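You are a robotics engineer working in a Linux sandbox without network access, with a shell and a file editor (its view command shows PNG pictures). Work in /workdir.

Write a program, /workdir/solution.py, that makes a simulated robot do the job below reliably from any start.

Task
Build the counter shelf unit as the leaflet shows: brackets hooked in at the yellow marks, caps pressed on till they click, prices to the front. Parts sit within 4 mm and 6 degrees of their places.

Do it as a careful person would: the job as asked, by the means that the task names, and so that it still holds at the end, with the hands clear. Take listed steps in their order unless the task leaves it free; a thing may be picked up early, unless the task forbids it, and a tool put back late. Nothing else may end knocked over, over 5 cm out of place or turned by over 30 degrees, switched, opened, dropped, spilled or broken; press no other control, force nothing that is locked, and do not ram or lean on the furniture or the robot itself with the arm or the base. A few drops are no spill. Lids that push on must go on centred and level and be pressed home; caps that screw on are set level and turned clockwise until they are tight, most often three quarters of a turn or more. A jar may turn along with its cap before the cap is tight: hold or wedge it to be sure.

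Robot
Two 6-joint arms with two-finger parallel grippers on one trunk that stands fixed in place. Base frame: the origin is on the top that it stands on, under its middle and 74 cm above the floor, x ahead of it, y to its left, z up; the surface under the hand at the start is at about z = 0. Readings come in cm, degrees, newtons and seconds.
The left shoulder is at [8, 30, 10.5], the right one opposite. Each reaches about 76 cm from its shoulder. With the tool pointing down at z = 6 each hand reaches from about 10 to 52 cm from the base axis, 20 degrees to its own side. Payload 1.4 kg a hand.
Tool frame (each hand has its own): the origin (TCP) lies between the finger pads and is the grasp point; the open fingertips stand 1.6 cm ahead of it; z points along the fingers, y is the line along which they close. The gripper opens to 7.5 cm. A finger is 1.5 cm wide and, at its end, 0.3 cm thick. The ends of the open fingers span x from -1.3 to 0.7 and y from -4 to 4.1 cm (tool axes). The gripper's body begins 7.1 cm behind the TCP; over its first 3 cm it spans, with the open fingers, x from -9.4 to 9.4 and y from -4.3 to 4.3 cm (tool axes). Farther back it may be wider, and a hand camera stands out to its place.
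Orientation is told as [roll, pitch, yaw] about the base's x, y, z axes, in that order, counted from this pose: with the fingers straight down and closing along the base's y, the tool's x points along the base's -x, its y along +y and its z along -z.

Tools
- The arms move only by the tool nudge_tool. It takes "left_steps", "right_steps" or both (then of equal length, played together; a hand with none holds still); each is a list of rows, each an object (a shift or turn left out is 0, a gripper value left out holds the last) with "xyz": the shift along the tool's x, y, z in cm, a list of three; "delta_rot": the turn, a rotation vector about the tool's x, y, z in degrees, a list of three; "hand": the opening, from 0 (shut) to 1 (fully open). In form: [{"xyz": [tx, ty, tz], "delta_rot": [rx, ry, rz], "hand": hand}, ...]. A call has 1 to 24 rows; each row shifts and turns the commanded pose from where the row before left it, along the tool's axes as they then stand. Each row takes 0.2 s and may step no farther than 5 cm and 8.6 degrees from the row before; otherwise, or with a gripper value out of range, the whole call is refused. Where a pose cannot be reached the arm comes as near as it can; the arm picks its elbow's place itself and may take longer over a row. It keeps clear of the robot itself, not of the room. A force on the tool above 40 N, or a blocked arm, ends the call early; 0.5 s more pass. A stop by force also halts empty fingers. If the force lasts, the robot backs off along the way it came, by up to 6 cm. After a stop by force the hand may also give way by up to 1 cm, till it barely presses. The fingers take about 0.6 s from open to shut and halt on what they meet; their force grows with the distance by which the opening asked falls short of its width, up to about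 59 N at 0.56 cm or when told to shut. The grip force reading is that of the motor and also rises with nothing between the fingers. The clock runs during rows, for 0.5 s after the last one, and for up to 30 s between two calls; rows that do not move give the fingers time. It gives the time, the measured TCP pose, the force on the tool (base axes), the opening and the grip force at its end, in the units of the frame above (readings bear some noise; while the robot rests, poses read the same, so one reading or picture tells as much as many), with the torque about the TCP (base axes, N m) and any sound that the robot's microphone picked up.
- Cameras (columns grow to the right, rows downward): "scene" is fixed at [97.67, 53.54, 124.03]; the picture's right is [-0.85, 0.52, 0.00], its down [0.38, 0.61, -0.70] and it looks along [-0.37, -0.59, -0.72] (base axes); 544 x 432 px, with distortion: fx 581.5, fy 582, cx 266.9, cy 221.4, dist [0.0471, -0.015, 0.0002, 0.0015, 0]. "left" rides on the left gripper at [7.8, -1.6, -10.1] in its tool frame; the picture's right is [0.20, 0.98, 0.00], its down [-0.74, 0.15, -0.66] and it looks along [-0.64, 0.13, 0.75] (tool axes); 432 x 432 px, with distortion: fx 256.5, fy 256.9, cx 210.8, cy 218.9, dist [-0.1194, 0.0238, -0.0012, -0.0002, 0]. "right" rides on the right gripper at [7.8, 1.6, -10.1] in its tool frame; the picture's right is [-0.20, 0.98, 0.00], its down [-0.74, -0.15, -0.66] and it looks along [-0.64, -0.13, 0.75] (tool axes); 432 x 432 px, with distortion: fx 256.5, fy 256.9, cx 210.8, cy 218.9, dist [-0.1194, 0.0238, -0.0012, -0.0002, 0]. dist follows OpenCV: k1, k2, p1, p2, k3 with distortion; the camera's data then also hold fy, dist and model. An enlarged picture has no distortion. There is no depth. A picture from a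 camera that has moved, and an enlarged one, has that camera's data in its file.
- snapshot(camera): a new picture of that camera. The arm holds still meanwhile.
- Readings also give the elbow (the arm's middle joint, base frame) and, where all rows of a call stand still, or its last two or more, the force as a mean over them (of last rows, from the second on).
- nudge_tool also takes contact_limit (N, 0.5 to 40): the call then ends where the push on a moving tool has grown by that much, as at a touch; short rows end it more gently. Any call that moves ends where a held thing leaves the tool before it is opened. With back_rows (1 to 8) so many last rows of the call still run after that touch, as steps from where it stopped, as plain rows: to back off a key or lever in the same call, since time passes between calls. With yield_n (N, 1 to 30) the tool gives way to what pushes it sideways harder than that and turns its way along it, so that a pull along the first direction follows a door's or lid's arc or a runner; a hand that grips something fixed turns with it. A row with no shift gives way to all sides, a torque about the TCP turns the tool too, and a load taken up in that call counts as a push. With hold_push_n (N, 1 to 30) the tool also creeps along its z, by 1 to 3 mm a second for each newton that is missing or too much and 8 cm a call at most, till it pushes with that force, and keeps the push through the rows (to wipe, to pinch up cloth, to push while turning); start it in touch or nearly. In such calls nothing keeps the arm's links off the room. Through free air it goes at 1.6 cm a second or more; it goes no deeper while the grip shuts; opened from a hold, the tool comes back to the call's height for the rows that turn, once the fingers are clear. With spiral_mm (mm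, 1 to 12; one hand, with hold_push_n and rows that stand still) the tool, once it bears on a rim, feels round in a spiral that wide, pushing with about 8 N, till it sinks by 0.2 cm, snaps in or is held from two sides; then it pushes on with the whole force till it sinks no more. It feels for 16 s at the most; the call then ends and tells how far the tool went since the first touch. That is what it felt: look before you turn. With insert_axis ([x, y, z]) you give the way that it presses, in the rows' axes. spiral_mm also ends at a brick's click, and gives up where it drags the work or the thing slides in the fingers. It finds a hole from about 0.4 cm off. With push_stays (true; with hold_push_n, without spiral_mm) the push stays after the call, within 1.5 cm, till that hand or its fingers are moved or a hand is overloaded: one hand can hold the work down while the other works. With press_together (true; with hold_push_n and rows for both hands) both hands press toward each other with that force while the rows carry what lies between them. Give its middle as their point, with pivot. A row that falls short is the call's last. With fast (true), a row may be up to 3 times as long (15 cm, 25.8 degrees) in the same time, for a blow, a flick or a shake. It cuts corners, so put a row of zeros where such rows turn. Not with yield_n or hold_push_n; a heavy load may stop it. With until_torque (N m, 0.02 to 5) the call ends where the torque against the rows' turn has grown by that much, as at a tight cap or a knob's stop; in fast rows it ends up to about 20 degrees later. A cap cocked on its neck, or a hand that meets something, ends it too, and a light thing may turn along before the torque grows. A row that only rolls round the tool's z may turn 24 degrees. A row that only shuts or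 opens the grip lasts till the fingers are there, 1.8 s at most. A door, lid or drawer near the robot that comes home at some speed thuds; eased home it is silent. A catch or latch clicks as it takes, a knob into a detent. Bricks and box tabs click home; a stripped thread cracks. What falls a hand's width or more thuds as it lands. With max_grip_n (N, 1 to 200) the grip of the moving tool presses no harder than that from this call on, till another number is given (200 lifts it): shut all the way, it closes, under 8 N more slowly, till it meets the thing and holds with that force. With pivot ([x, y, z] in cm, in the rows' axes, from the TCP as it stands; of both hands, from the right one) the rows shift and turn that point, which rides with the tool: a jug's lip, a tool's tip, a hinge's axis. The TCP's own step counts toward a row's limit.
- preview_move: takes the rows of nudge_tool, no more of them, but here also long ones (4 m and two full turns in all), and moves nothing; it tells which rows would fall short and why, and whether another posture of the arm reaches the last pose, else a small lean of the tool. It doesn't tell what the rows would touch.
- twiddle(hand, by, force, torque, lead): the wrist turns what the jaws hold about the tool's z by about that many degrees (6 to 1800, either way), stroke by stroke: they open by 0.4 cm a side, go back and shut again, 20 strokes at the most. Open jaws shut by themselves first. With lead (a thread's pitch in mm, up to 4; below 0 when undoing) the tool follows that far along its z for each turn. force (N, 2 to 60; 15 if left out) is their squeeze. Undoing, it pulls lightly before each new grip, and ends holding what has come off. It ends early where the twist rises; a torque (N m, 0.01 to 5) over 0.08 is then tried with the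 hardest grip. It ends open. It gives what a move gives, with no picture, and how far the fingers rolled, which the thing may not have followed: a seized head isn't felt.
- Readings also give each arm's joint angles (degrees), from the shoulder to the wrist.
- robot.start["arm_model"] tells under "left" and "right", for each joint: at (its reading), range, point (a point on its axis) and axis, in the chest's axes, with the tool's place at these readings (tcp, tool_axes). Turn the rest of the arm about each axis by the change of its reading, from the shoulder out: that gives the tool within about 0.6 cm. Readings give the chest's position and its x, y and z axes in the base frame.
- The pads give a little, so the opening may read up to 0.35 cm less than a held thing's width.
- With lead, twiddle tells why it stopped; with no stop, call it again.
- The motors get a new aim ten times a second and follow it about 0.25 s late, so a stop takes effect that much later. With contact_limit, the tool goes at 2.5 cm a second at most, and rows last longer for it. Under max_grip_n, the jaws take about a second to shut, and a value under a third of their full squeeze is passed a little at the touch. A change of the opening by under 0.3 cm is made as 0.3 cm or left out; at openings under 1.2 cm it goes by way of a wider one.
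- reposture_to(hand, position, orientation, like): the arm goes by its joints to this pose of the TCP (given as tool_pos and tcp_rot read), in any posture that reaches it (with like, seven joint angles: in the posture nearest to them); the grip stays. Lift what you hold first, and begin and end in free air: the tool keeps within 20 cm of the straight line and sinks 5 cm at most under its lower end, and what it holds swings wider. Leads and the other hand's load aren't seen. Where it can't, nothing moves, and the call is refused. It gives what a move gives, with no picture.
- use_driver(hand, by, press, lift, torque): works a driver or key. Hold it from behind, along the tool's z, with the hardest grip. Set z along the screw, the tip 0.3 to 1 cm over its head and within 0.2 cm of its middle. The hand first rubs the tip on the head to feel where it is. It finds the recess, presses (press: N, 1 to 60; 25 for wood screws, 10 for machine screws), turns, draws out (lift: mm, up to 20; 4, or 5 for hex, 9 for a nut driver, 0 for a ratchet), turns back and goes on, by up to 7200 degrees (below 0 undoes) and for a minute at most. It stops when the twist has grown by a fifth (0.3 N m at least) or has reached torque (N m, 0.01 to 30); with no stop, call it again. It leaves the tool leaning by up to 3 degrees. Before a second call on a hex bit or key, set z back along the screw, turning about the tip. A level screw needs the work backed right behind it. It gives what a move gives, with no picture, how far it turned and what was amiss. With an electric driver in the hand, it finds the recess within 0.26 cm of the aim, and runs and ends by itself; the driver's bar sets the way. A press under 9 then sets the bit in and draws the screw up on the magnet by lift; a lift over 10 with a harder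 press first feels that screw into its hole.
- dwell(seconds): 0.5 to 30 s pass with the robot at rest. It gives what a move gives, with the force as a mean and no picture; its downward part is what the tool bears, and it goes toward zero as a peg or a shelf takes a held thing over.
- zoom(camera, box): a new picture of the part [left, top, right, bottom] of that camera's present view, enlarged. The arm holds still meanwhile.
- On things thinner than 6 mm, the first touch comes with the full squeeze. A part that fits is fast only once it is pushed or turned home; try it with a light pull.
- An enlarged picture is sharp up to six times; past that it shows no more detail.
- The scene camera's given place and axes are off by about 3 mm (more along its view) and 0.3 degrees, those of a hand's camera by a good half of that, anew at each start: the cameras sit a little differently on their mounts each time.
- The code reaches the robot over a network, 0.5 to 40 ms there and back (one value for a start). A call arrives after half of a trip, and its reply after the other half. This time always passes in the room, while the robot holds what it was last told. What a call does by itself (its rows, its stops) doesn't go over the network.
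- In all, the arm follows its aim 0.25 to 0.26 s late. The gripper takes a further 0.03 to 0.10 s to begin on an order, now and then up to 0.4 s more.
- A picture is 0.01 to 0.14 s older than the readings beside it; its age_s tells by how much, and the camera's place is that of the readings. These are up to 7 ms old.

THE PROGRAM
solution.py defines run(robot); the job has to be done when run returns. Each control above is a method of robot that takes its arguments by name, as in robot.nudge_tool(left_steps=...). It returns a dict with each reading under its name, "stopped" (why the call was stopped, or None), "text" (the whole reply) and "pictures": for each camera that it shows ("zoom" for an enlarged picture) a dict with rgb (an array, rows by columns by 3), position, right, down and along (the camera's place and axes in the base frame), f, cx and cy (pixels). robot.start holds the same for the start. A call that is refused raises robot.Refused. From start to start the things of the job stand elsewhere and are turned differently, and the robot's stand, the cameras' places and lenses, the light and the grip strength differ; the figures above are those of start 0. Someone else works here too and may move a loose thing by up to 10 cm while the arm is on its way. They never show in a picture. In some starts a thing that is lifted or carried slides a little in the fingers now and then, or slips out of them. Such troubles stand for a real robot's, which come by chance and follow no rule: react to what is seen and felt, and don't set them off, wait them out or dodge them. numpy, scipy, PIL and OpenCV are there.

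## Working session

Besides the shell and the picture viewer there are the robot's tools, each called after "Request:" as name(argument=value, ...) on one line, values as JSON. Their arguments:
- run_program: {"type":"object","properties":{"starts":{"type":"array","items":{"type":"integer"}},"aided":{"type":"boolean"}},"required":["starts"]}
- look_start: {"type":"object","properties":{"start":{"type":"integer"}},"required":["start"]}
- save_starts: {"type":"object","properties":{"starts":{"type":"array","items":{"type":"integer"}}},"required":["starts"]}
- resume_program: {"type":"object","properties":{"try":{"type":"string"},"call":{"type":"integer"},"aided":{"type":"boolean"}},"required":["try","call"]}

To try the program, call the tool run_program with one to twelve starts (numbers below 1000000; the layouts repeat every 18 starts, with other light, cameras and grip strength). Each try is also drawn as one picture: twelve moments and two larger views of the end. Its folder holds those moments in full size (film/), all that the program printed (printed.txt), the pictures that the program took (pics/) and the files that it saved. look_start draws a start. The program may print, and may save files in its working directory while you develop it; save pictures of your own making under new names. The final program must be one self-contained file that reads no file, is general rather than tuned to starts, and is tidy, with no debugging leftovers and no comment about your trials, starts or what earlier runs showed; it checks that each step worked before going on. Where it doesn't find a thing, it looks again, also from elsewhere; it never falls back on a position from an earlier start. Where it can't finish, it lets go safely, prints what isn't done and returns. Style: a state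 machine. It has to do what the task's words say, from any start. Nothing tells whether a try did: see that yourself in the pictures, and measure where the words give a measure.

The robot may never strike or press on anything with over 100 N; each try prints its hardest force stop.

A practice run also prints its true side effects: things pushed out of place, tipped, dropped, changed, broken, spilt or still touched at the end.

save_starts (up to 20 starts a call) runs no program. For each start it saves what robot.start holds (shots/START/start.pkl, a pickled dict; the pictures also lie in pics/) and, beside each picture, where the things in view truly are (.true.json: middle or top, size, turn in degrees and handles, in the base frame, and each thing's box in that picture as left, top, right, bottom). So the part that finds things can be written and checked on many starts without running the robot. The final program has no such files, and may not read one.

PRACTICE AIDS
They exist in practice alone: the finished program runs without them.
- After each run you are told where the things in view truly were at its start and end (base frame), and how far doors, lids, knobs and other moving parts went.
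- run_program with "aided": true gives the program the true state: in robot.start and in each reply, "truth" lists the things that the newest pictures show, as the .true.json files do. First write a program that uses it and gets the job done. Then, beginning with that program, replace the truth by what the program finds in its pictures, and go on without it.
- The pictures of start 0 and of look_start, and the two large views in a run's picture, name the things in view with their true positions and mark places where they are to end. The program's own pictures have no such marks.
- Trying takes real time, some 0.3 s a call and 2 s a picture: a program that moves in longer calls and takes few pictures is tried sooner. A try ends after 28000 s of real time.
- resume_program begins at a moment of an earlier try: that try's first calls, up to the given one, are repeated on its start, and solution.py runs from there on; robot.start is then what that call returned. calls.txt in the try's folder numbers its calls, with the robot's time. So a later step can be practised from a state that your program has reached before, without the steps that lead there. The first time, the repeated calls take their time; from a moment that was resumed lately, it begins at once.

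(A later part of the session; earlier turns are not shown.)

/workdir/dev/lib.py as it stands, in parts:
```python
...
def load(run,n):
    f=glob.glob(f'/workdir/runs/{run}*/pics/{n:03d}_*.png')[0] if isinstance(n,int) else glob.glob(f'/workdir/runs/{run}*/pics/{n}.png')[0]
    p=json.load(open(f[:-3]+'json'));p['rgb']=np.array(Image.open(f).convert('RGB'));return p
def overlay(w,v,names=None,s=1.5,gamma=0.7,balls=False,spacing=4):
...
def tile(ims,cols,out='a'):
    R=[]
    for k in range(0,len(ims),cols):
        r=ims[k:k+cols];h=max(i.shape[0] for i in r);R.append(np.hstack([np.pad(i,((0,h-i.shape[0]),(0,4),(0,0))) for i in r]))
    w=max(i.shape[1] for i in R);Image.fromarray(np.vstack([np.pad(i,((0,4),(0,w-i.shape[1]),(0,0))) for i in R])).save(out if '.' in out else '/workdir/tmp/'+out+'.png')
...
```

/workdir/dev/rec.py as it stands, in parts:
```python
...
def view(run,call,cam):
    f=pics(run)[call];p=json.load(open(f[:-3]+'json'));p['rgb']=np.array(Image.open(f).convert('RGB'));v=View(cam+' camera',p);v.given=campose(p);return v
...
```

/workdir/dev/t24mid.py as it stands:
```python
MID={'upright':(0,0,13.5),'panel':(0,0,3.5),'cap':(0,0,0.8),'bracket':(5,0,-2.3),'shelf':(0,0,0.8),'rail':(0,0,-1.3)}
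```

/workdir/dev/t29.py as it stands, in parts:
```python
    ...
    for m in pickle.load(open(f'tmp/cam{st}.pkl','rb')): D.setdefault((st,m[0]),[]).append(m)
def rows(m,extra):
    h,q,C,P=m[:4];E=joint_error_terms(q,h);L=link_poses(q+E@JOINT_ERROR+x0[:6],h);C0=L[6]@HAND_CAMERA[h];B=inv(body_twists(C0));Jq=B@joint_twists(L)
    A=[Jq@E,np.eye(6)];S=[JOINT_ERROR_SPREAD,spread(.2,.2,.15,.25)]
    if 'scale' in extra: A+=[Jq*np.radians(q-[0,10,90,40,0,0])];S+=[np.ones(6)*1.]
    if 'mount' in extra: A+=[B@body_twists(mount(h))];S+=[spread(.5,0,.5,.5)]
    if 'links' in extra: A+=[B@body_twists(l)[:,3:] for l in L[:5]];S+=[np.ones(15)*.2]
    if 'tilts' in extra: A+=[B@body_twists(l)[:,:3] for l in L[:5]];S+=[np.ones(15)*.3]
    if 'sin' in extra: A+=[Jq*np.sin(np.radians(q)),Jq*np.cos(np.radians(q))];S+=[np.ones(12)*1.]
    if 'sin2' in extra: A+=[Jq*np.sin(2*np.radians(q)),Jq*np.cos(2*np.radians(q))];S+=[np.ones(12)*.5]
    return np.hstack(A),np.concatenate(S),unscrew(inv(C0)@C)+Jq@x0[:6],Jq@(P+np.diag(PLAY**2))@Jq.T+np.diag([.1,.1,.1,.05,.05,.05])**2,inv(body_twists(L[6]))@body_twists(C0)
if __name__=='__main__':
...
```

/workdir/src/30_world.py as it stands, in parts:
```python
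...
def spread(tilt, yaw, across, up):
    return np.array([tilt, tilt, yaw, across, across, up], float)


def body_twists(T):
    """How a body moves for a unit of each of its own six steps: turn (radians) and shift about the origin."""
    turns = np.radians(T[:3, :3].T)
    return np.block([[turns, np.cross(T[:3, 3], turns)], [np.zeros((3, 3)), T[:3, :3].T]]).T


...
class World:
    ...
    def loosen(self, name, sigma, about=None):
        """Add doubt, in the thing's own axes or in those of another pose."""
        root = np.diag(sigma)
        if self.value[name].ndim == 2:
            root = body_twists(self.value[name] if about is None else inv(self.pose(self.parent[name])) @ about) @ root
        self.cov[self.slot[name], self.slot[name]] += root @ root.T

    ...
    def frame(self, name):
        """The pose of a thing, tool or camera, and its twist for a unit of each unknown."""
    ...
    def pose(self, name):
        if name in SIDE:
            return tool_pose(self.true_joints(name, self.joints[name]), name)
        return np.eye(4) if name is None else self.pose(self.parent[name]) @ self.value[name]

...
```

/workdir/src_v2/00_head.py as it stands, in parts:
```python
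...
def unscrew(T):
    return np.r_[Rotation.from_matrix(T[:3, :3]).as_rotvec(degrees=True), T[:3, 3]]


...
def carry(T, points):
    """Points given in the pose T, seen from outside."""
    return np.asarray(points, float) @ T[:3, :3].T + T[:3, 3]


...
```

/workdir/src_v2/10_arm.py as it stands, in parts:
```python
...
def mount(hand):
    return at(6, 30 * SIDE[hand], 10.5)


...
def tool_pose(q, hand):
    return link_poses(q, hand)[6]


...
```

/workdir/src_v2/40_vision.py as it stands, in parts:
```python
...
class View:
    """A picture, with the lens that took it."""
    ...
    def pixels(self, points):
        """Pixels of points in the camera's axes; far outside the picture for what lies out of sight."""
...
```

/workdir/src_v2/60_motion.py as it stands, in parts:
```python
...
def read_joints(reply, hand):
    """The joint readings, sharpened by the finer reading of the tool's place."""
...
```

Request:
run_program(starts=[12,15], aided=true)

```text
start 12: the program ran to its end; ended at 263 s after 158 calls; force stops 0; side effects: none; picture: runs/051_start12/film.png
truly, at the start (base frame, cm): shelf unit base middle [22.8, -36.5, 2.6], turned 90.0 degrees; slotted upright middle [33.5, -1.8, 13.9], turned 90.0 degrees; slotted upright middle [23.5, -1.8, 13.9], turned 90.0 degrees; back panel middle [31.5, -18.9, 3.9], turned 180.0 degrees; back panel middle [31.5, -15.6, 3.9], turned 180.0 degrees; back panel middle [31.5, -12.3, 3.9], turned 180.0 degrees; shelf bracket middle [40.9, -48.2, 3.5], turned 90.0 degrees; shelf bracket middle [40.9, -44.0, 3.5], turned 90.0 degrees; small shelf middle [31.5, -71.7, 2.3], turned 180.0 degrees; price rail middle [31.5, -9.0, 1.7], turned -180.0 degrees; shelf bracket middle [40.9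, -39.8, 3.5], turned 90.0 degrees; shelf bracket middle [40.9, -35.6, 3.5], turned 90.0 degrees; small shelf middle [31.5, -59.3, 2.3], turned -180.0 degrees; price rail middle [31.5, -5.8, 1.7], turned -180.0 degrees; post cap middle [42.9, -30.0, 1.3], turned 90.0 degrees; post cap middle [38.9, -25.5, 1.3], turned 90.0 degrees
truly, at the end (base frame, cm): shelf unit base middle [22.8, -36.5, 2.6], turned 90.0 degrees; slotted upright middle [33.5, -1.8, 13.9], turned 90.0 degrees; slotted upright middle [23.5, -1.8, 13.9], turned 90.0 degrees; back panel middle [31.5, -18.9, 3.9], turned 180.0 degrees; back panel middle [31.5, -15.6, 3.9], turned 180.0 degrees; back panel middle [31.5, -12.3, 3.9], turned 180.0 degrees; shelf bracket middle [40.9, -48.2, 3.5], turned 90.0 degrees; shelf bracket middle [40.9, -44.0, 3.5], turned 90.0 degrees; small shelf middle [31.5, -71.7, 2.3], turned 180.0 degrees; price rail middle [31.5, -9.0, 1.7], turned -180.0 degrees; shelf bracket middle [40.9, -39.8, 3.5], turned 90.0 degrees; shelf bracket middle [40.9, -35.6, 3.5], turned 90.0 degrees; small shelf middle [31.5, -59.3, 2.3], turned -180.0 degrees; price rail middle [31.5, -5.8, 1.7], turned -180.0 degrees; post cap middle [42.9, -30.0, 1.3], turned 90.0 degrees; post cap middle [38.9, -25.5, 1.3], turned 90.0 degrees

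start 15: the program ran to its end; ended at 261 s after 157 calls; force stops 0; side effects: none; picture: runs/051_start15/film.png
truly, at the start (base frame, cm): shelf unit base middle [27.8, -26.5, 2.6], turned 90.0 degrees; slotted upright middle [38.5, 8.2, 13.9], turned 90.0 degrees; slotted upright middle [28.5, 8.2, 13.9], turned 90.0 degrees; back panel middle [36.5, -8.9, 3.9], turned 180.0 degrees; back panel middle [36.5, -5.6, 3.9], turned 180.0 degrees; back panel middle [36.5, -2.3, 3.9], turned 180.0 degrees; shelf bracket middle [45.9, -38.2, 3.5], turned 90.0 degrees; shelf bracket middle [45.9, -34.0, 3.5], turned 90.0 degrees; small shelf middle [36.5, -61.7, 2.3], turned 180.0 degrees; price rail middle [36.5, 1.0, 1.7], turned -180.0 degrees; shelf bracket middle [45.9, -29.8, 3.5], turned 90.0 degrees; shelf bracket middle [45.9, -25.6, 3.5], turned 90.0 degrees; small shelf middle [36.5, -49.3, 2.3], turned -180.0 degrees; price rail middle [36.5, 4.2, 1.7], turned -180.0 degrees; post cap middle [43.9, -21.1, 1.3], turned 61.0 degrees; post cap middle [43.9, -15.5, 1.3], turned 90.0 degrees
truly, at the end (base frame, cm): shelf unit base middle [27.8, -26.5, 2.6], turned 90.0 degrees; slotted upright middle [38.5, 8.2, 13.9], turned 90.0 degrees; slotted upright middle [28.5, 8.2, 13.9], turned 90.0 degrees; back panel middle [36.5, -8.9, 3.9], turned 180.0 degrees; back panel middle [36.5, -5.6, 3.9], turned 180.0 degrees; back panel middle [36.5, -2.3, 3.9], turned 180.0 degrees; shelf bracket middle [45.9, -38.2, 3.5], turned 90.0 degrees; shelf bracket middle [45.9, -34.0, 3.5], turned 90.0 degrees; small shelf middle [36.5, -61.7, 2.3], turned 180.0 degrees; price rail middle [36.5, 1.0, 1.7], turned -180.0 degrees; shelf bracket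 middle [45.9, -29.8, 3.5], turned 90.0 degrees; shelf bracket middle [45.9, -25.6, 3.5], turned 90.0 degrees; small shelf middle [36.5, -49.3, 2.3], turned -180.0 degrees; price rail middle [36.5, 4.2, 1.7], turned -180.0 degrees; post cap middle [43.9, -21.1, 1.3], turned 61.0 degrees; post cap middle [43.9, -15.5, 1.3], turned 90.0 degrees
```

```bash
cd /workdir && cat > dev/t30.py <<'E'
from rec import *
D={}
for run in ('051_start12','051_start15'):
    w0,M=pickle.load(open(f'runs/{run}/cal.pkl','rb'))
    for h,J,C,n,order in M:
        w=copy.deepcopy(w0);w.joints=J;w.cov[:]=0;v=view(run,n,h)
        for x in kit(w): w.loosen(x,spread(0,.05,.03,0) if w.parent[x] is None else spread(.7,.2,.04,.02))
        w.put(h+' camera',C,spread(.7,.7,.4,.4));s=fit0(w,[v],kit(w))[0];C=w.pose(h+' camera');B=inv(body_twists(C))@w.frame(h+' camera')[1];P=B@w.cov@B.T
        if s>.8 and np.sqrt(np.trace(P[3:,3:]))<.15: D.setdefault((run,h),[]).append((h,J[h],C,P,n,order))
print({k:len(v) for k,v in D.items()});pickle.dump(D,open('tmp/cal2.pkl','wb'))
E
python dev/t30.py; python - <<'E'
s=open('/workdir/dev/t29.py').read()
i=s.index('D={}');j=s.index('def rows')
s=s[:i]+"D=pickle.load(open('tmp/cal2.pkl','rb'))\n"+s[j:].replace("Jq@(P+np.diag(PLAY**2))@Jq.T+np.diag([.1,.1,.1,.05,.05,.05])**2","2*P+Jq@(np.diag(PLAY**2))@Jq.T")
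open('/workdir/dev/t31.py','w').write(s)
E
python dev/t31.py none scale! mount! links tilts sin sin2 mount,links mount,scale mount,sin
```

```text
{('051_start12', 'right'): 28, ('051_start12', 'left'): 32, ('051_start15', 'right'): 25, ('051_start15', 'left'): 35}
none 8489 0.39/0.83 0.75/1.03 1.00/0.78 0.33/0.57
scale! 7146 0.30/0.94 0.76/1.08 0.60/1.68 0.30/0.55
[[ 0.67  0.25 -0.42 -0.13  0.57 -0.09]
 [-0.65 -0.49 -0.24 -0.43 -0.55 -0.08]
 [ 2.23  1.21 -1.36 -1.17  0.26 -0.28]
 [ 0.31  0.14  0.4   0.31  0.54 -0.06]]
mount! 1053 0.13/0.32 0.20/0.39 0.19/0.40 0.17/0.29
[[ 0.1  -1.4   0.   -0.35  0.22  0.03]
 [-0.03 -0.9   0.    1.52  0.76 -0.24]
 [-0.1  -0.47  0.   -1.58 -0.12 -0.01]
 [-0.05 -1.02  0.    0.23 -0.15 -0.24]]
links 5728 0.36/0.79 0.64/0.60 0.89/0.75 0.24/0.55
tilts 6834 0.39/0.80 0.70/0.81 0.88/0.97 0.31/0.52
sin 7084 0.29/0.97 0.76/1.08 0.60/1.68 0.29/0.52
sin2 6896 0.29/0.97 0.78/1.07 0.58/1.63 0.28/0.51
mount,links 1102 0.13/0.32 0.20/0.39 0.17/0.40 0.15/0.28
mount,scale 1143 0.13/0.32 0.20/0.38 0.18/0.40 0.16/0.27
mount,sin 1179 0.13/0.32 0.20/0.37 0.19/0.39 0.16/0.27
```

```bash
cd /workdir && cat > dev/t32.py <<'E'
from rec import *
ims=[]
for run in ('051_start12','051_start15'):
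    w0,M=pickle.load(open(f'runs/{run}/cal.pkl','rb'))
    for h in SIDE:
        e=np.array([unscrew(inv(tool_pose(J[h],h)@HAND_CAMERA[h])@view(run,n,h).given) for hh,J,C,n,o in M if hh==h]);print(e.mean(0),e.std(0))
    v=View('scene camera',load(run,'000_scene'));w=w0;s=pickle.load(open(f'shots/{run[9:]}/start.pkl','rb'));w.joints={h:read_joints(s,h) for h in SIDE}
    w.loosen('scene camera',spread(.3,.3,.3,.5));print(fit0(w,[v],kit(w)));im=overlay(w,v,None,4,balls=True)
    for h in SIDE:
        p=(4*v.pixels(carry(inv(w.pose('scene camera')),mount(h)[:3,3]))).astype(int);ims.append(im[max(p[1]-120,0):p[1]+180,p[0]-150:p[0]+150])
tile(ims,4)
E
python dev/t32.py
```

```text
[ 0.01  0.01 -0.01  0.01  0.05 -0.07] [0.03 0.04 0.04 0.06 0.06 0.06]
[ 0.    0.02 -0.02 -0.03 -0.02 -0.02] [0.03 0.03 0.03 0.09 0.06 0.04]
[0.97 0.  ]
[ 0.01 -0.02  0.03 -0.01  0.02 -0.03] [0.06 0.05 0.05 0.06 0.05 0.05]
[ 0.01 -0.01  0.   -0.01 -0.05  0.07] [0.05 0.06 0.06 0.04 0.03 0.03]
[0.95 0.  ]
```

```bash
cd /workdir && wc -l src/*.py && cat src/00_head.py src/10_arm.py src/20_shape.py src/25_parts.py
```

```text
   90 src/00_head.py
  106 src/10_arm.py
   85 src/20_shape.py
   77 src/25_parts.py
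  124 src/30_world.py
  141 src/40_vision.py
   88 src/45_search.py
  128 src/50_plan.py
  177 src/60_motion.py
  100 src/70_grasp.py
   57 src/72_pass.py
   50 src/75_site.py
  164 src/78_eyes.py
  137 src/80_hands.py
  332 src/85_job.py
 1856 total
"""Builds the counter shelf unit: uprights, back panels, caps, then brackets, shelf and price rail twice."""
import collections
import contextlib
import copy
import itertools

import cv2
import numpy as np
from scipy.ndimage import grey_erosion
from scipy.spatial import ConvexHull
from scipy.spatial.distance import cdist
from scipy.spatial.transform import Rotation

RNG = np.random.default_rng(1)


# ---------------------------------------------------------------- geometry (cm, degrees, 4 x 4 poses)

def at(x=0.0, y=0.0, z=0.0):
    T = np.eye(4)
    T[:3, 3] = x, y, z
    return T


def turn(axis, degrees):
    """Turn about axis 0, 1 or 2; an array of angles gives an array of poses."""
    a = np.radians(degrees)
    i, j = (axis + 1) % 3, (axis + 2) % 3
    T = np.zeros(np.shape(a) + (4, 4))
    T[..., 3, 3] = T[..., axis, axis] = 1
    T[..., i, i] = T[..., j, j] = np.cos(a)
    T[..., j, i], T[..., i, j] = np.sin(a), -np.sin(a)
    return T


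def screw(step):
    """The pose of a six-vector: rotation vector, then shift."""
    T = at(*step[3:])
    T[:3, :3] = cv2.Rodrigues(np.radians(np.array(step[:3], float)))[0]
    return T


def unscrew(T):
    return np.r_[Rotation.from_matrix(T[:3, :3]).as_rotvec(degrees=True), T[:3, 3]]


def inv(T):
    return np.linalg.inv(T)


def carry(T, points):
    """Points given in the pose T, seen from outside."""
    return np.asarray(points, float) @ T[:3, :3].T + T[:3, 3]


def norm(v):
    return np.sqrt(np.sum(np.square(v), axis=-1))


def unit(v):
    return v / np.maximum(norm(v), 1e-9)[..., None]


def yaw_of(T):
    return np.degrees(np.arctan2(T[1, 0], T[0, 0]))


def flat(T, z=0.0):
    return at(T[0, 3], T[1, 3], z) @ turn(2, yaw_of(T))


def between(A, B, share):
    return A @ screw(share * unscrew(inv(A) @ B))


def random_turns(count):
    poses = np.tile(np.eye(4), (count, 1, 1))
    poses[:, :3, :3] = Rotation.from_quat(RNG.normal(size=(count, 4))).as_matrix()
    return poses


def axes_pose(position, x, y, z):
    u, _, v = np.linalg.svd(np.array([x, y, z], float).T)
    T = at(*position)
    T[:3, :3] = u @ v
    return T


DOWN = turn(1, 180)
UP = np.array([0, 0, 1.0])


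# ---------------------------------------------------------------- the arms

SIDE = {'right': -1, 'left': 1}
OTHER = {'right': 'left', 'left': 'right'}
AXES = (2, 1, 1, 1, 0, 2)
LINKS = (at(), at(2), at(z=26.4), at(-6, 0, 24.5), at(z=7.4), at())
TCP = at(4.4, 0, 16.63)
LOW = np.array([-148, -88, 22, -88, -88, -118.0])
HIGH = np.array([148, 118, 175, 88, 88, 118.0])
MASSES = ((1, 1.3, (0, 0, 13)), (2, 0.95, (-5, 0, 12)), (3, 0.46, (-5, 0, 6)), (4, 0.37, (0, 0, 0)), (5, 0.7, (0, 0, 7)))
HAND_CAMERA = {hand: axes_pose((7.77, -1.61 * s, -10.1), (0.2029 * s, 0.9792, 0), (-0.7385, 0.153 * s, -0.6567),
                               (-0.643, 0.1332 * s, 0.7542)) for hand, s in SIDE.items()}


def mount(hand):
    return at(6, 30 * SIDE[hand], 10.5)


def link_poses(q, hand):
    """Poses of the six links and of the tool, for one posture or an array of them."""
    poses, T = [], mount(hand)
    for i in range(6):
        T = T @ LINKS[i] @ turn(AXES[i], q[..., i])
        poses.append(T)
    return poses + [T @ TCP]


def tool_pose(q, hand):
    return link_poses(q, hand)[6]


def posture(T, hand):
    """Joint angles for tool poses. What is too far away gets an elbow angle beyond its limit."""
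    wrist = (T @ inv(TCP))[..., :3, 3] - mount(hand)[:3, 3]
    swing = np.degrees(np.arctan2(wrist[..., 1], wrist[..., 0]))
    R = turn(2, -swing) @ T
    pitch = (np.arctan2(R[..., 0, 2], R[..., 2, 2]) + np.pi / 4) % (2 * np.pi) - np.pi / 4
    out = norm(wrist[..., :2]) - 2 - 7.4 * np.sin(pitch)
    up = wrist[..., 2] - 7.4 * np.cos(pitch)
    upper, fore = 26.4, np.hypot(6, 24.5)
    bend = np.arccos(np.clip((out ** 2 + up ** 2 - upper ** 2 - fore ** 2) / (2 * upper * fore), -1, 1))
    shoulder = np.arctan2(out, up) - np.arctan2(fore * np.sin(bend), upper + fore * np.cos(bend))
    elbow = bend + np.arctan2(6, 24.5)
    return np.degrees(np.stack([np.radians(swing), shoulder, elbow, pitch - shoulder - elbow,
                                np.arcsin(np.clip(-R[..., 1, 2], -1, 1)), np.arctan2(R[..., 1, 0], R[..., 1, 1])], -1))


def joint_margin(q):
    """Degrees left to the nearest joint limit; a wrist close to the first joint's axis counts as one."""
    a, b, c = np.moveaxis(np.radians(np.cumsum(q[..., 1:4], -1)), -1, 0)
    out = 2 + 26.4 * np.sin(a) + 24.5 * np.sin(b) - 6 * np.cos(b) + 7.4 * np.sin(c)
    return np.minimum(np.minimum(q - LOW, HIGH - q).min(-1), 3 * (out - 2.5))


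def joint_twists(poses):
    """How the tool moves for a degree of each joint: turn (radians) and shift about the origin, 6 x 6."""
    axes = np.array([poses[i][:3, AXES[i]] for i in range(6)])
    points = np.array([poses[i][:3, 3] for i in range(6)])
    return np.radians(np.c_[axes, np.cross(points, axes)].T)


def weight_torques(poses):
    """Torque of the arm's own weight about each joint, N m."""
    torques = np.zeros(6)
    for link, mass, centre in MASSES:
        x = carry(poses[link], centre)
        for i in range(link + 1):
            lever, axis = x - poses[i][:3, 3], poses[i][:3, AXES[i]]
            torques[i] += 0.0981 * mass * (lever[0] * axis[1] - lever[1] * axis[0])
    return torques


def beads(a, b, radius, count):
    return np.c_[np.linspace(a, b, count), np.full(count, radius)]


FINGER = np.r_[[(0.3, 0.15, 1.3, 0.35), (-0.25, 0.15, 1.3, 0.35), (0.3, 0.3, 0.5, 0.42), (-0.75, 0.3, 0.5, 0.42)],
               beads((0.2, 0.45, -0.5), (-1.4, 0.45, -0.5), 0.55, 3), beads((0, 0.7, -1.8), (-2.2, 0.7, -1.8), 0.75, 3),
               beads((-0.2, 1.1, -3.6), (-3.7, 1.1, -3.6), 1.05, 3), beads((-0.4, 1.5, -5.6), (-8.4, 1.5, -6.3), 1.25, 5)]


def arm_balls(hand, opening):
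    """Balls (centre, radius) that fill each link, and the gripper at this opening; the fingers' come last."""
    side = -SIDE[hand]
    gripper = [beads((-1, 0.3 * side, -11.7), (6.3, 1.3 * side, -11.2), 0.8, 7), [(8.4, 1.7 * side, -10.9, 1.55), (-8.6, 0, -9.6, 1.6)]]
    gripper += [beads((x, -3.4, -7.6), (x, 3.4, -7.6), 1.35, 4) for x in (-8.4, -5.7, -3, -0.4)]
    gripper += [(FINGER + (0, opening / 2, 0, 0)) * (1, s, 1, 1) for s in (-1, 1)]
    return {1: np.r_[[(0, 0, 0, 4.6)], beads((0, 0, 5), (0, 0, 21), 3.2, 7), beads((0, -1, 26.4), (0, 1, 26.4), 3.8, 2)],
            2: np.r_[beads((-3.5, 0, 0.5), (-6.5, 0, 1.5), 3.7, 2), beads((-6, 0, 5), (-6, 0, 20), 3.0, 7),
                     beads((-6, -1, 24.5), (-6, 1, 24.5), 3.4, 2)],
            3: np.r_[[(0, 0, 2.5, 3.3), (-3.5, 0, 3.5, 2.5)], beads((-4.5, 0, 7.4), (-7.2, 0, 7.4), 3.3, 2)],
            4: beads((0, 0, -0.5), (0, 0, 6), 3.1, 4),
            6: np.concatenate(gripper)}


def hand_balls(hand, opening):
    """Balls that fill the wrist and the gripper, in the tool's axes."""
    return np.r_[beads((-4.4, 0, -10), (-4.4, 0, -17), 3.1, 4), arm_balls(hand, opening)[6]]


def place_balls(balls, poses):
    """Centres and radii of the balls of all links, for one posture or an array of them."""
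    centres = [b[:, :3] @ np.swapaxes(poses[k][..., :3, :3], -1, -2) + poses[k][..., None, :3, 3] for k, b in balls.items()]
    return np.concatenate(centres, -2), np.concatenate([b[:, 3] for b in balls.values()])


# ---------------------------------------------------------------- shapes of things

def box(x, y, z):
    return np.array(list(itertools.product(x, y, z)), float)


def prism(outline, axis, span):
    """A convex outline drawn out along an axis."""
    return np.concatenate([np.insert(np.array(outline, float), axis, v, axis=1) for v in span])


def ring(radius, z, count=24):
    a = np.arange(count) * 2 * np.pi / count
    return np.c_[radius * np.cos(a), radius * np.sin(a), np.full(count, z)]


class Shape:
    """A union of convex solids, with points along its outer edges and round its painted marks."""
    STEP = 0.1

    def __init__(self, solids, marks=(), blocks=None):
        self.corners = np.concatenate(solids)
        self.low, self.high = self.corners.min(0), self.corners.max(0)
        self.middle = (self.low + self.high) / 2
        self.bounds = box(*zip(self.low, self.high))
        self.blocks = [(s.min(0), s.max(0)) for s in blocks or solids]
        self.extent = box(*zip(np.min(self.blocks, (0, 1)), np.max(self.blocks, (0, 1))))
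        self.planes = [np.unique(ConvexHull(s).equations.round(5), axis=0) for s in solids]
        edges = [edge for s, planes in zip(solids, self.planes) for edge in self.edges_of(s, planes)]
        edges += [(a, b, face, face) for outline, face in marks for a, b in zip(outline, np.roll(outline, 1, 0))]
        rows = []
        for number, (a, b, first, second) in enumerate(edges):
            count = max(int(norm(b - a) / self.STEP), 1)
            k = np.arange(count)
            rows.append(np.c_[a + np.outer((k + 0.5) / count, b - a), np.tile(np.r_[unit(b - a), first, second, number], (count, 1)),
                              k - count // 2, (np.minimum(k, count - 1 - k) + 0.5) * norm(b - a) / count])
        rows = np.concatenate(rows)
        points, first, second = rows[:, :3], rows[:, 6:9], rows[:, 9:12]
        blunt = (first * second).sum(1)[:, None]
        buried = np.zeros(len(rows), bool)
        for face, other in ((first, second), (second, first)):
            buried |= self.contains(points + 0.03 * unit(other - blunt * face) - 0.002 * face)
        rows = rows[~buried | (blunt[:, 0] > 0.9999)]
        self.points, self.tangents, self.faces = rows[:, :3], rows[:, 3:6], rows[:, 6:12].reshape(-1, 2, 3)
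        self.edge, self.rank, self.inset = rows[:, 12].astype(int), rows[:, 13].astype(int), rows[:, 14]
        blunt = (self.faces[:, 0] * self.faces[:, 1]).sum(1)
        self.rounded = (blunt > 0.85) & (blunt < 0.9999)
        self.outward = unit(self.faces.sum(1))

    @staticmethod
    def edges_of(corners, planes):
        on = np.abs(corners @ planes[:, :3].T + planes[:, 3]) < 1e-3
        for i, j in zip(*np.nonzero(np.triu(on.astype(int) @ on.T, 1) == 2)):
            yield (corners[i], corners[j], *planes[on[i] & on[j], :3])

    def contains(self, points):
        return np.any([(points @ p[:, :3].T + p[:, 3]).max(1) < 1e-4 for p in self.planes], axis=0)

    def distance(self, points):
        """How far points lie outside the shape's blocks."""
        outs = [np.maximum(low - points, points - high) for low, high in self.blocks]
        return np.min([norm(out.clip(0)) + out.max(-1).clip(None, 0) for out in outs], axis=0)

    def hides(self, eye, points):
        """Which of the points this shape hides from the eye (all in the shape's own axes)."""
        rays = points - eye + 1e-9
        a, b = (self.low - eye) / rays, (self.high - eye) / rays
        near = np.flatnonzero(np.minimum(a, b).max(1).clip(0) < np.maximum(a, b).min(1).clip(None, 1))
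        hidden = np.zeros(len(points), bool)
        for planes in self.planes:
            if not len(near):
                break
            slope = rays[near] @ planes[:, :3].T + 1e-12
            t = -(planes[:, :3] @ eye + planes[:, 3]) / slope
            hit = np.where(slope < 0, t, 0).max(1) < np.where(slope > 0, t, 1).min(1)
            hidden[near[hit]] = True
            near = near[~hit]
        return hidden

    def facing(self, eye):
        """Edge points on the eye's side; of rounded surfaces, only those on the outline."""
        front = np.einsum('nkc,nc->nk', self.faces, eye - self.points) > 0
        return np.where(self.rounded, front[:, 0] != front[:, 1], front.any(1))


def mirrored(outline):
    return [(s * a, b) for s in (-1, 1) for a, b in outline]


def base_shape():
    y, z, socket = (-13.46, 13.46), (0, 5.06), (-7.68, -4.72)
    ridge = [box((-8.48, socket[0]), y, z), box((socket[1], -4), y, z), box(socket, y, (0, 4.8))]
    ridge += [box(socket, span, z) for span in ((y[0], -12.59), (-9.41, 9.41), (12.59, y[1]))]
    plate = box((-4, 8.48), y, (0, 2.53))
    return Shape([plate] + ridge, blocks=[plate, box((-8.5, -4), y, z)])


def upright_shape():
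    y, z = (-1.4, 1.4), (0, 26)
    spigot = np.r_[ring(0.445, 26), ring(0.445, 26.75), ring(0.3, 26.9)]
    marks = [(np.array([(1.3, s * a, h + b) for a, b in ((0.47, 0), (1.12, 0), (1.12, 1.88), (0.47, 1.88))]), np.eye(3)[0])
             for s in (-1, 1) for h in (6.56, 9.56, 18.56, 21.56)]
    return Shape([box((-0.56, 1.3), y, z), box((-1.3, -0.96), y, z), box((-0.96, -0.56), (-0.7, 0.7), z), spigot], marks,
                 [box((-1.3, 1.3), y, z), spigot])


def bracket_shape():
    y = (-0.15, 0.15)
    solids = [prism([(0, 0), (9, 0), (9, -1.54), (1.9, -5.2), (0, -5.2)], 1, y),
              box((9, 11.06), y, (-1.54, 0)), box((10.58, 11.06), y, (0, 0.6))]
    for z in (0, -3):
        head = [(-0.39, 0), (-0.88, 0), (-1.03, -0.15), (-1.03, -1.17), (-0.85, -1.36), (-0.53, -1.36), (-0.39, -1.05)]
        solids += [box((-0.39, 0), y, (z - 0.66, z)), prism(np.add(head, (0, z)), 1, y)]
    return Shape(solids, blocks=[box((-1, 4), y, (-5.2, 0)), box((4, 7), y, (-3.8, 0)), box((7, 11), y, (-2, 0)), solids[2]])


def shelf_shape():
    plate = box((-5.1, 5.1), (-12.4, 12.4), (0, 0.24))
    lip = prism([(4.85, 0.24), (5.1, 0.24), (5.1, 2.3), (5.0, 2.45), (4.95, 2.45), (4.85, 2.3)], 1, (-12.15, 12.15))
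    return Shape([plate, lip] + [box((-5.1, 5.1), (s * 12.15, s * 12.4), (0.24, 2.44)) for s in (-1, 1)])


def tray_shape():
    solids = [box((-1.6, 11.56), (-13.24, 13.75), (0, 0.49)), box((9.57, 11.37), (-13.04, 2.95), (0.49, 4.2)),
              box((-0.8, 3.9), (-13.04, 2.95), (0.49, 1.1))]
    cheeks = [box((9.57, 11.37), 1.16 - 4.2 * k + s * np.array((0.24, 0.6)), (4.2, 5)) for k in range(4) for s in (-1, 1)]
    return Shape(solids + cheeks, blocks=solids)


# Each part has its front towards x. The rack holds uprights, panels and rails, the tray brackets.
SHAPES = {
    'base': base_shape(),
    'upright': upright_shape(),
    'panel': Shape([prism(mirrored([(9.9, 0), (10.2, 0.3), (10.2, 6.7), (9.9, 7)]), 0, (-0.15, 0.15))]),
    'cap': Shape([np.r_[ring(1.47, 0), ring(1.47, 1.43)]]),
    'bracket': bracket_shape(),
    'shelf': shelf_shape(),
    'rail': Shape([box((-0.46, 0.46), (-11.79, 11.79), (-2.6, 0))]),
    'rack': Shape([box((-12.5, 12.5), (-10.53, 5.66), (0, 2)), box((-12.5, 12.5), (5.66, 10.68), (0, 4))]),
    'tray': tray_shape(),
    'leaflet': Shape([prism([(0, 0), (-16, 26), (-16.5, 25.7), (-0.7, 0)], 1, (-21.5, 21.5))],
                     blocks=[box((-20, -k), (-22, 22), (0, 1.65 * k + 1.65)) for k in range(16)]),
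    'pole': Shape([box((-30, x), (-y, y), (0, z)) for x, y, z in ((5.5, 5.5, 5), (3.5, 4, 12), (1, 3, 18), (-1, 3, 90))]),
    'mount': Shape([box((-3.8, 3.8), (-10, 10), (0, 0.5))], blocks=[box((-3.8, 3.8), (-11, 11), (0, 6.5))]),
    'clutter': Shape([box((-15, 15), (0, 30), (0, 11))]),
    'wall': Shape([box((-25, -19), (-150, 150), (0, 100)), box((-19, 13), (-150, 150), (74, 100))]),
}
WEIGHTS = {'upright': 2.0, 'panel': 0.5, 'cap': 0.1, 'bracket': 0.4, 'shelf': 1.0, 'rail': 0.3}  # newtons
HOMES = {'upright 1': ('rack', at(2, 8.28, 0.4)), 'upright 2': ('rack', at(-8, 8.28, 0.4)),
         **{f'panel {k + 1}': ('rack', at(0, -2.24 - 3.3 * k, 0.4) @ turn(2, 90)) for k in range(3)},
         **{f'rail {k + 1}': ('rack', at(0, 1.08 + 3.2 * k, 2.98) @ turn(2, 90)) for k in range(2)},
         **{f'bracket {k + 1}': ('tray', at(0, 1.16 - 4.2 * k, 5.8)) for k in range(4)}}


def kind_of(name):
    return name.split()[0]


def shape_of(name):
    return SHAPES[kind_of(name)]
```

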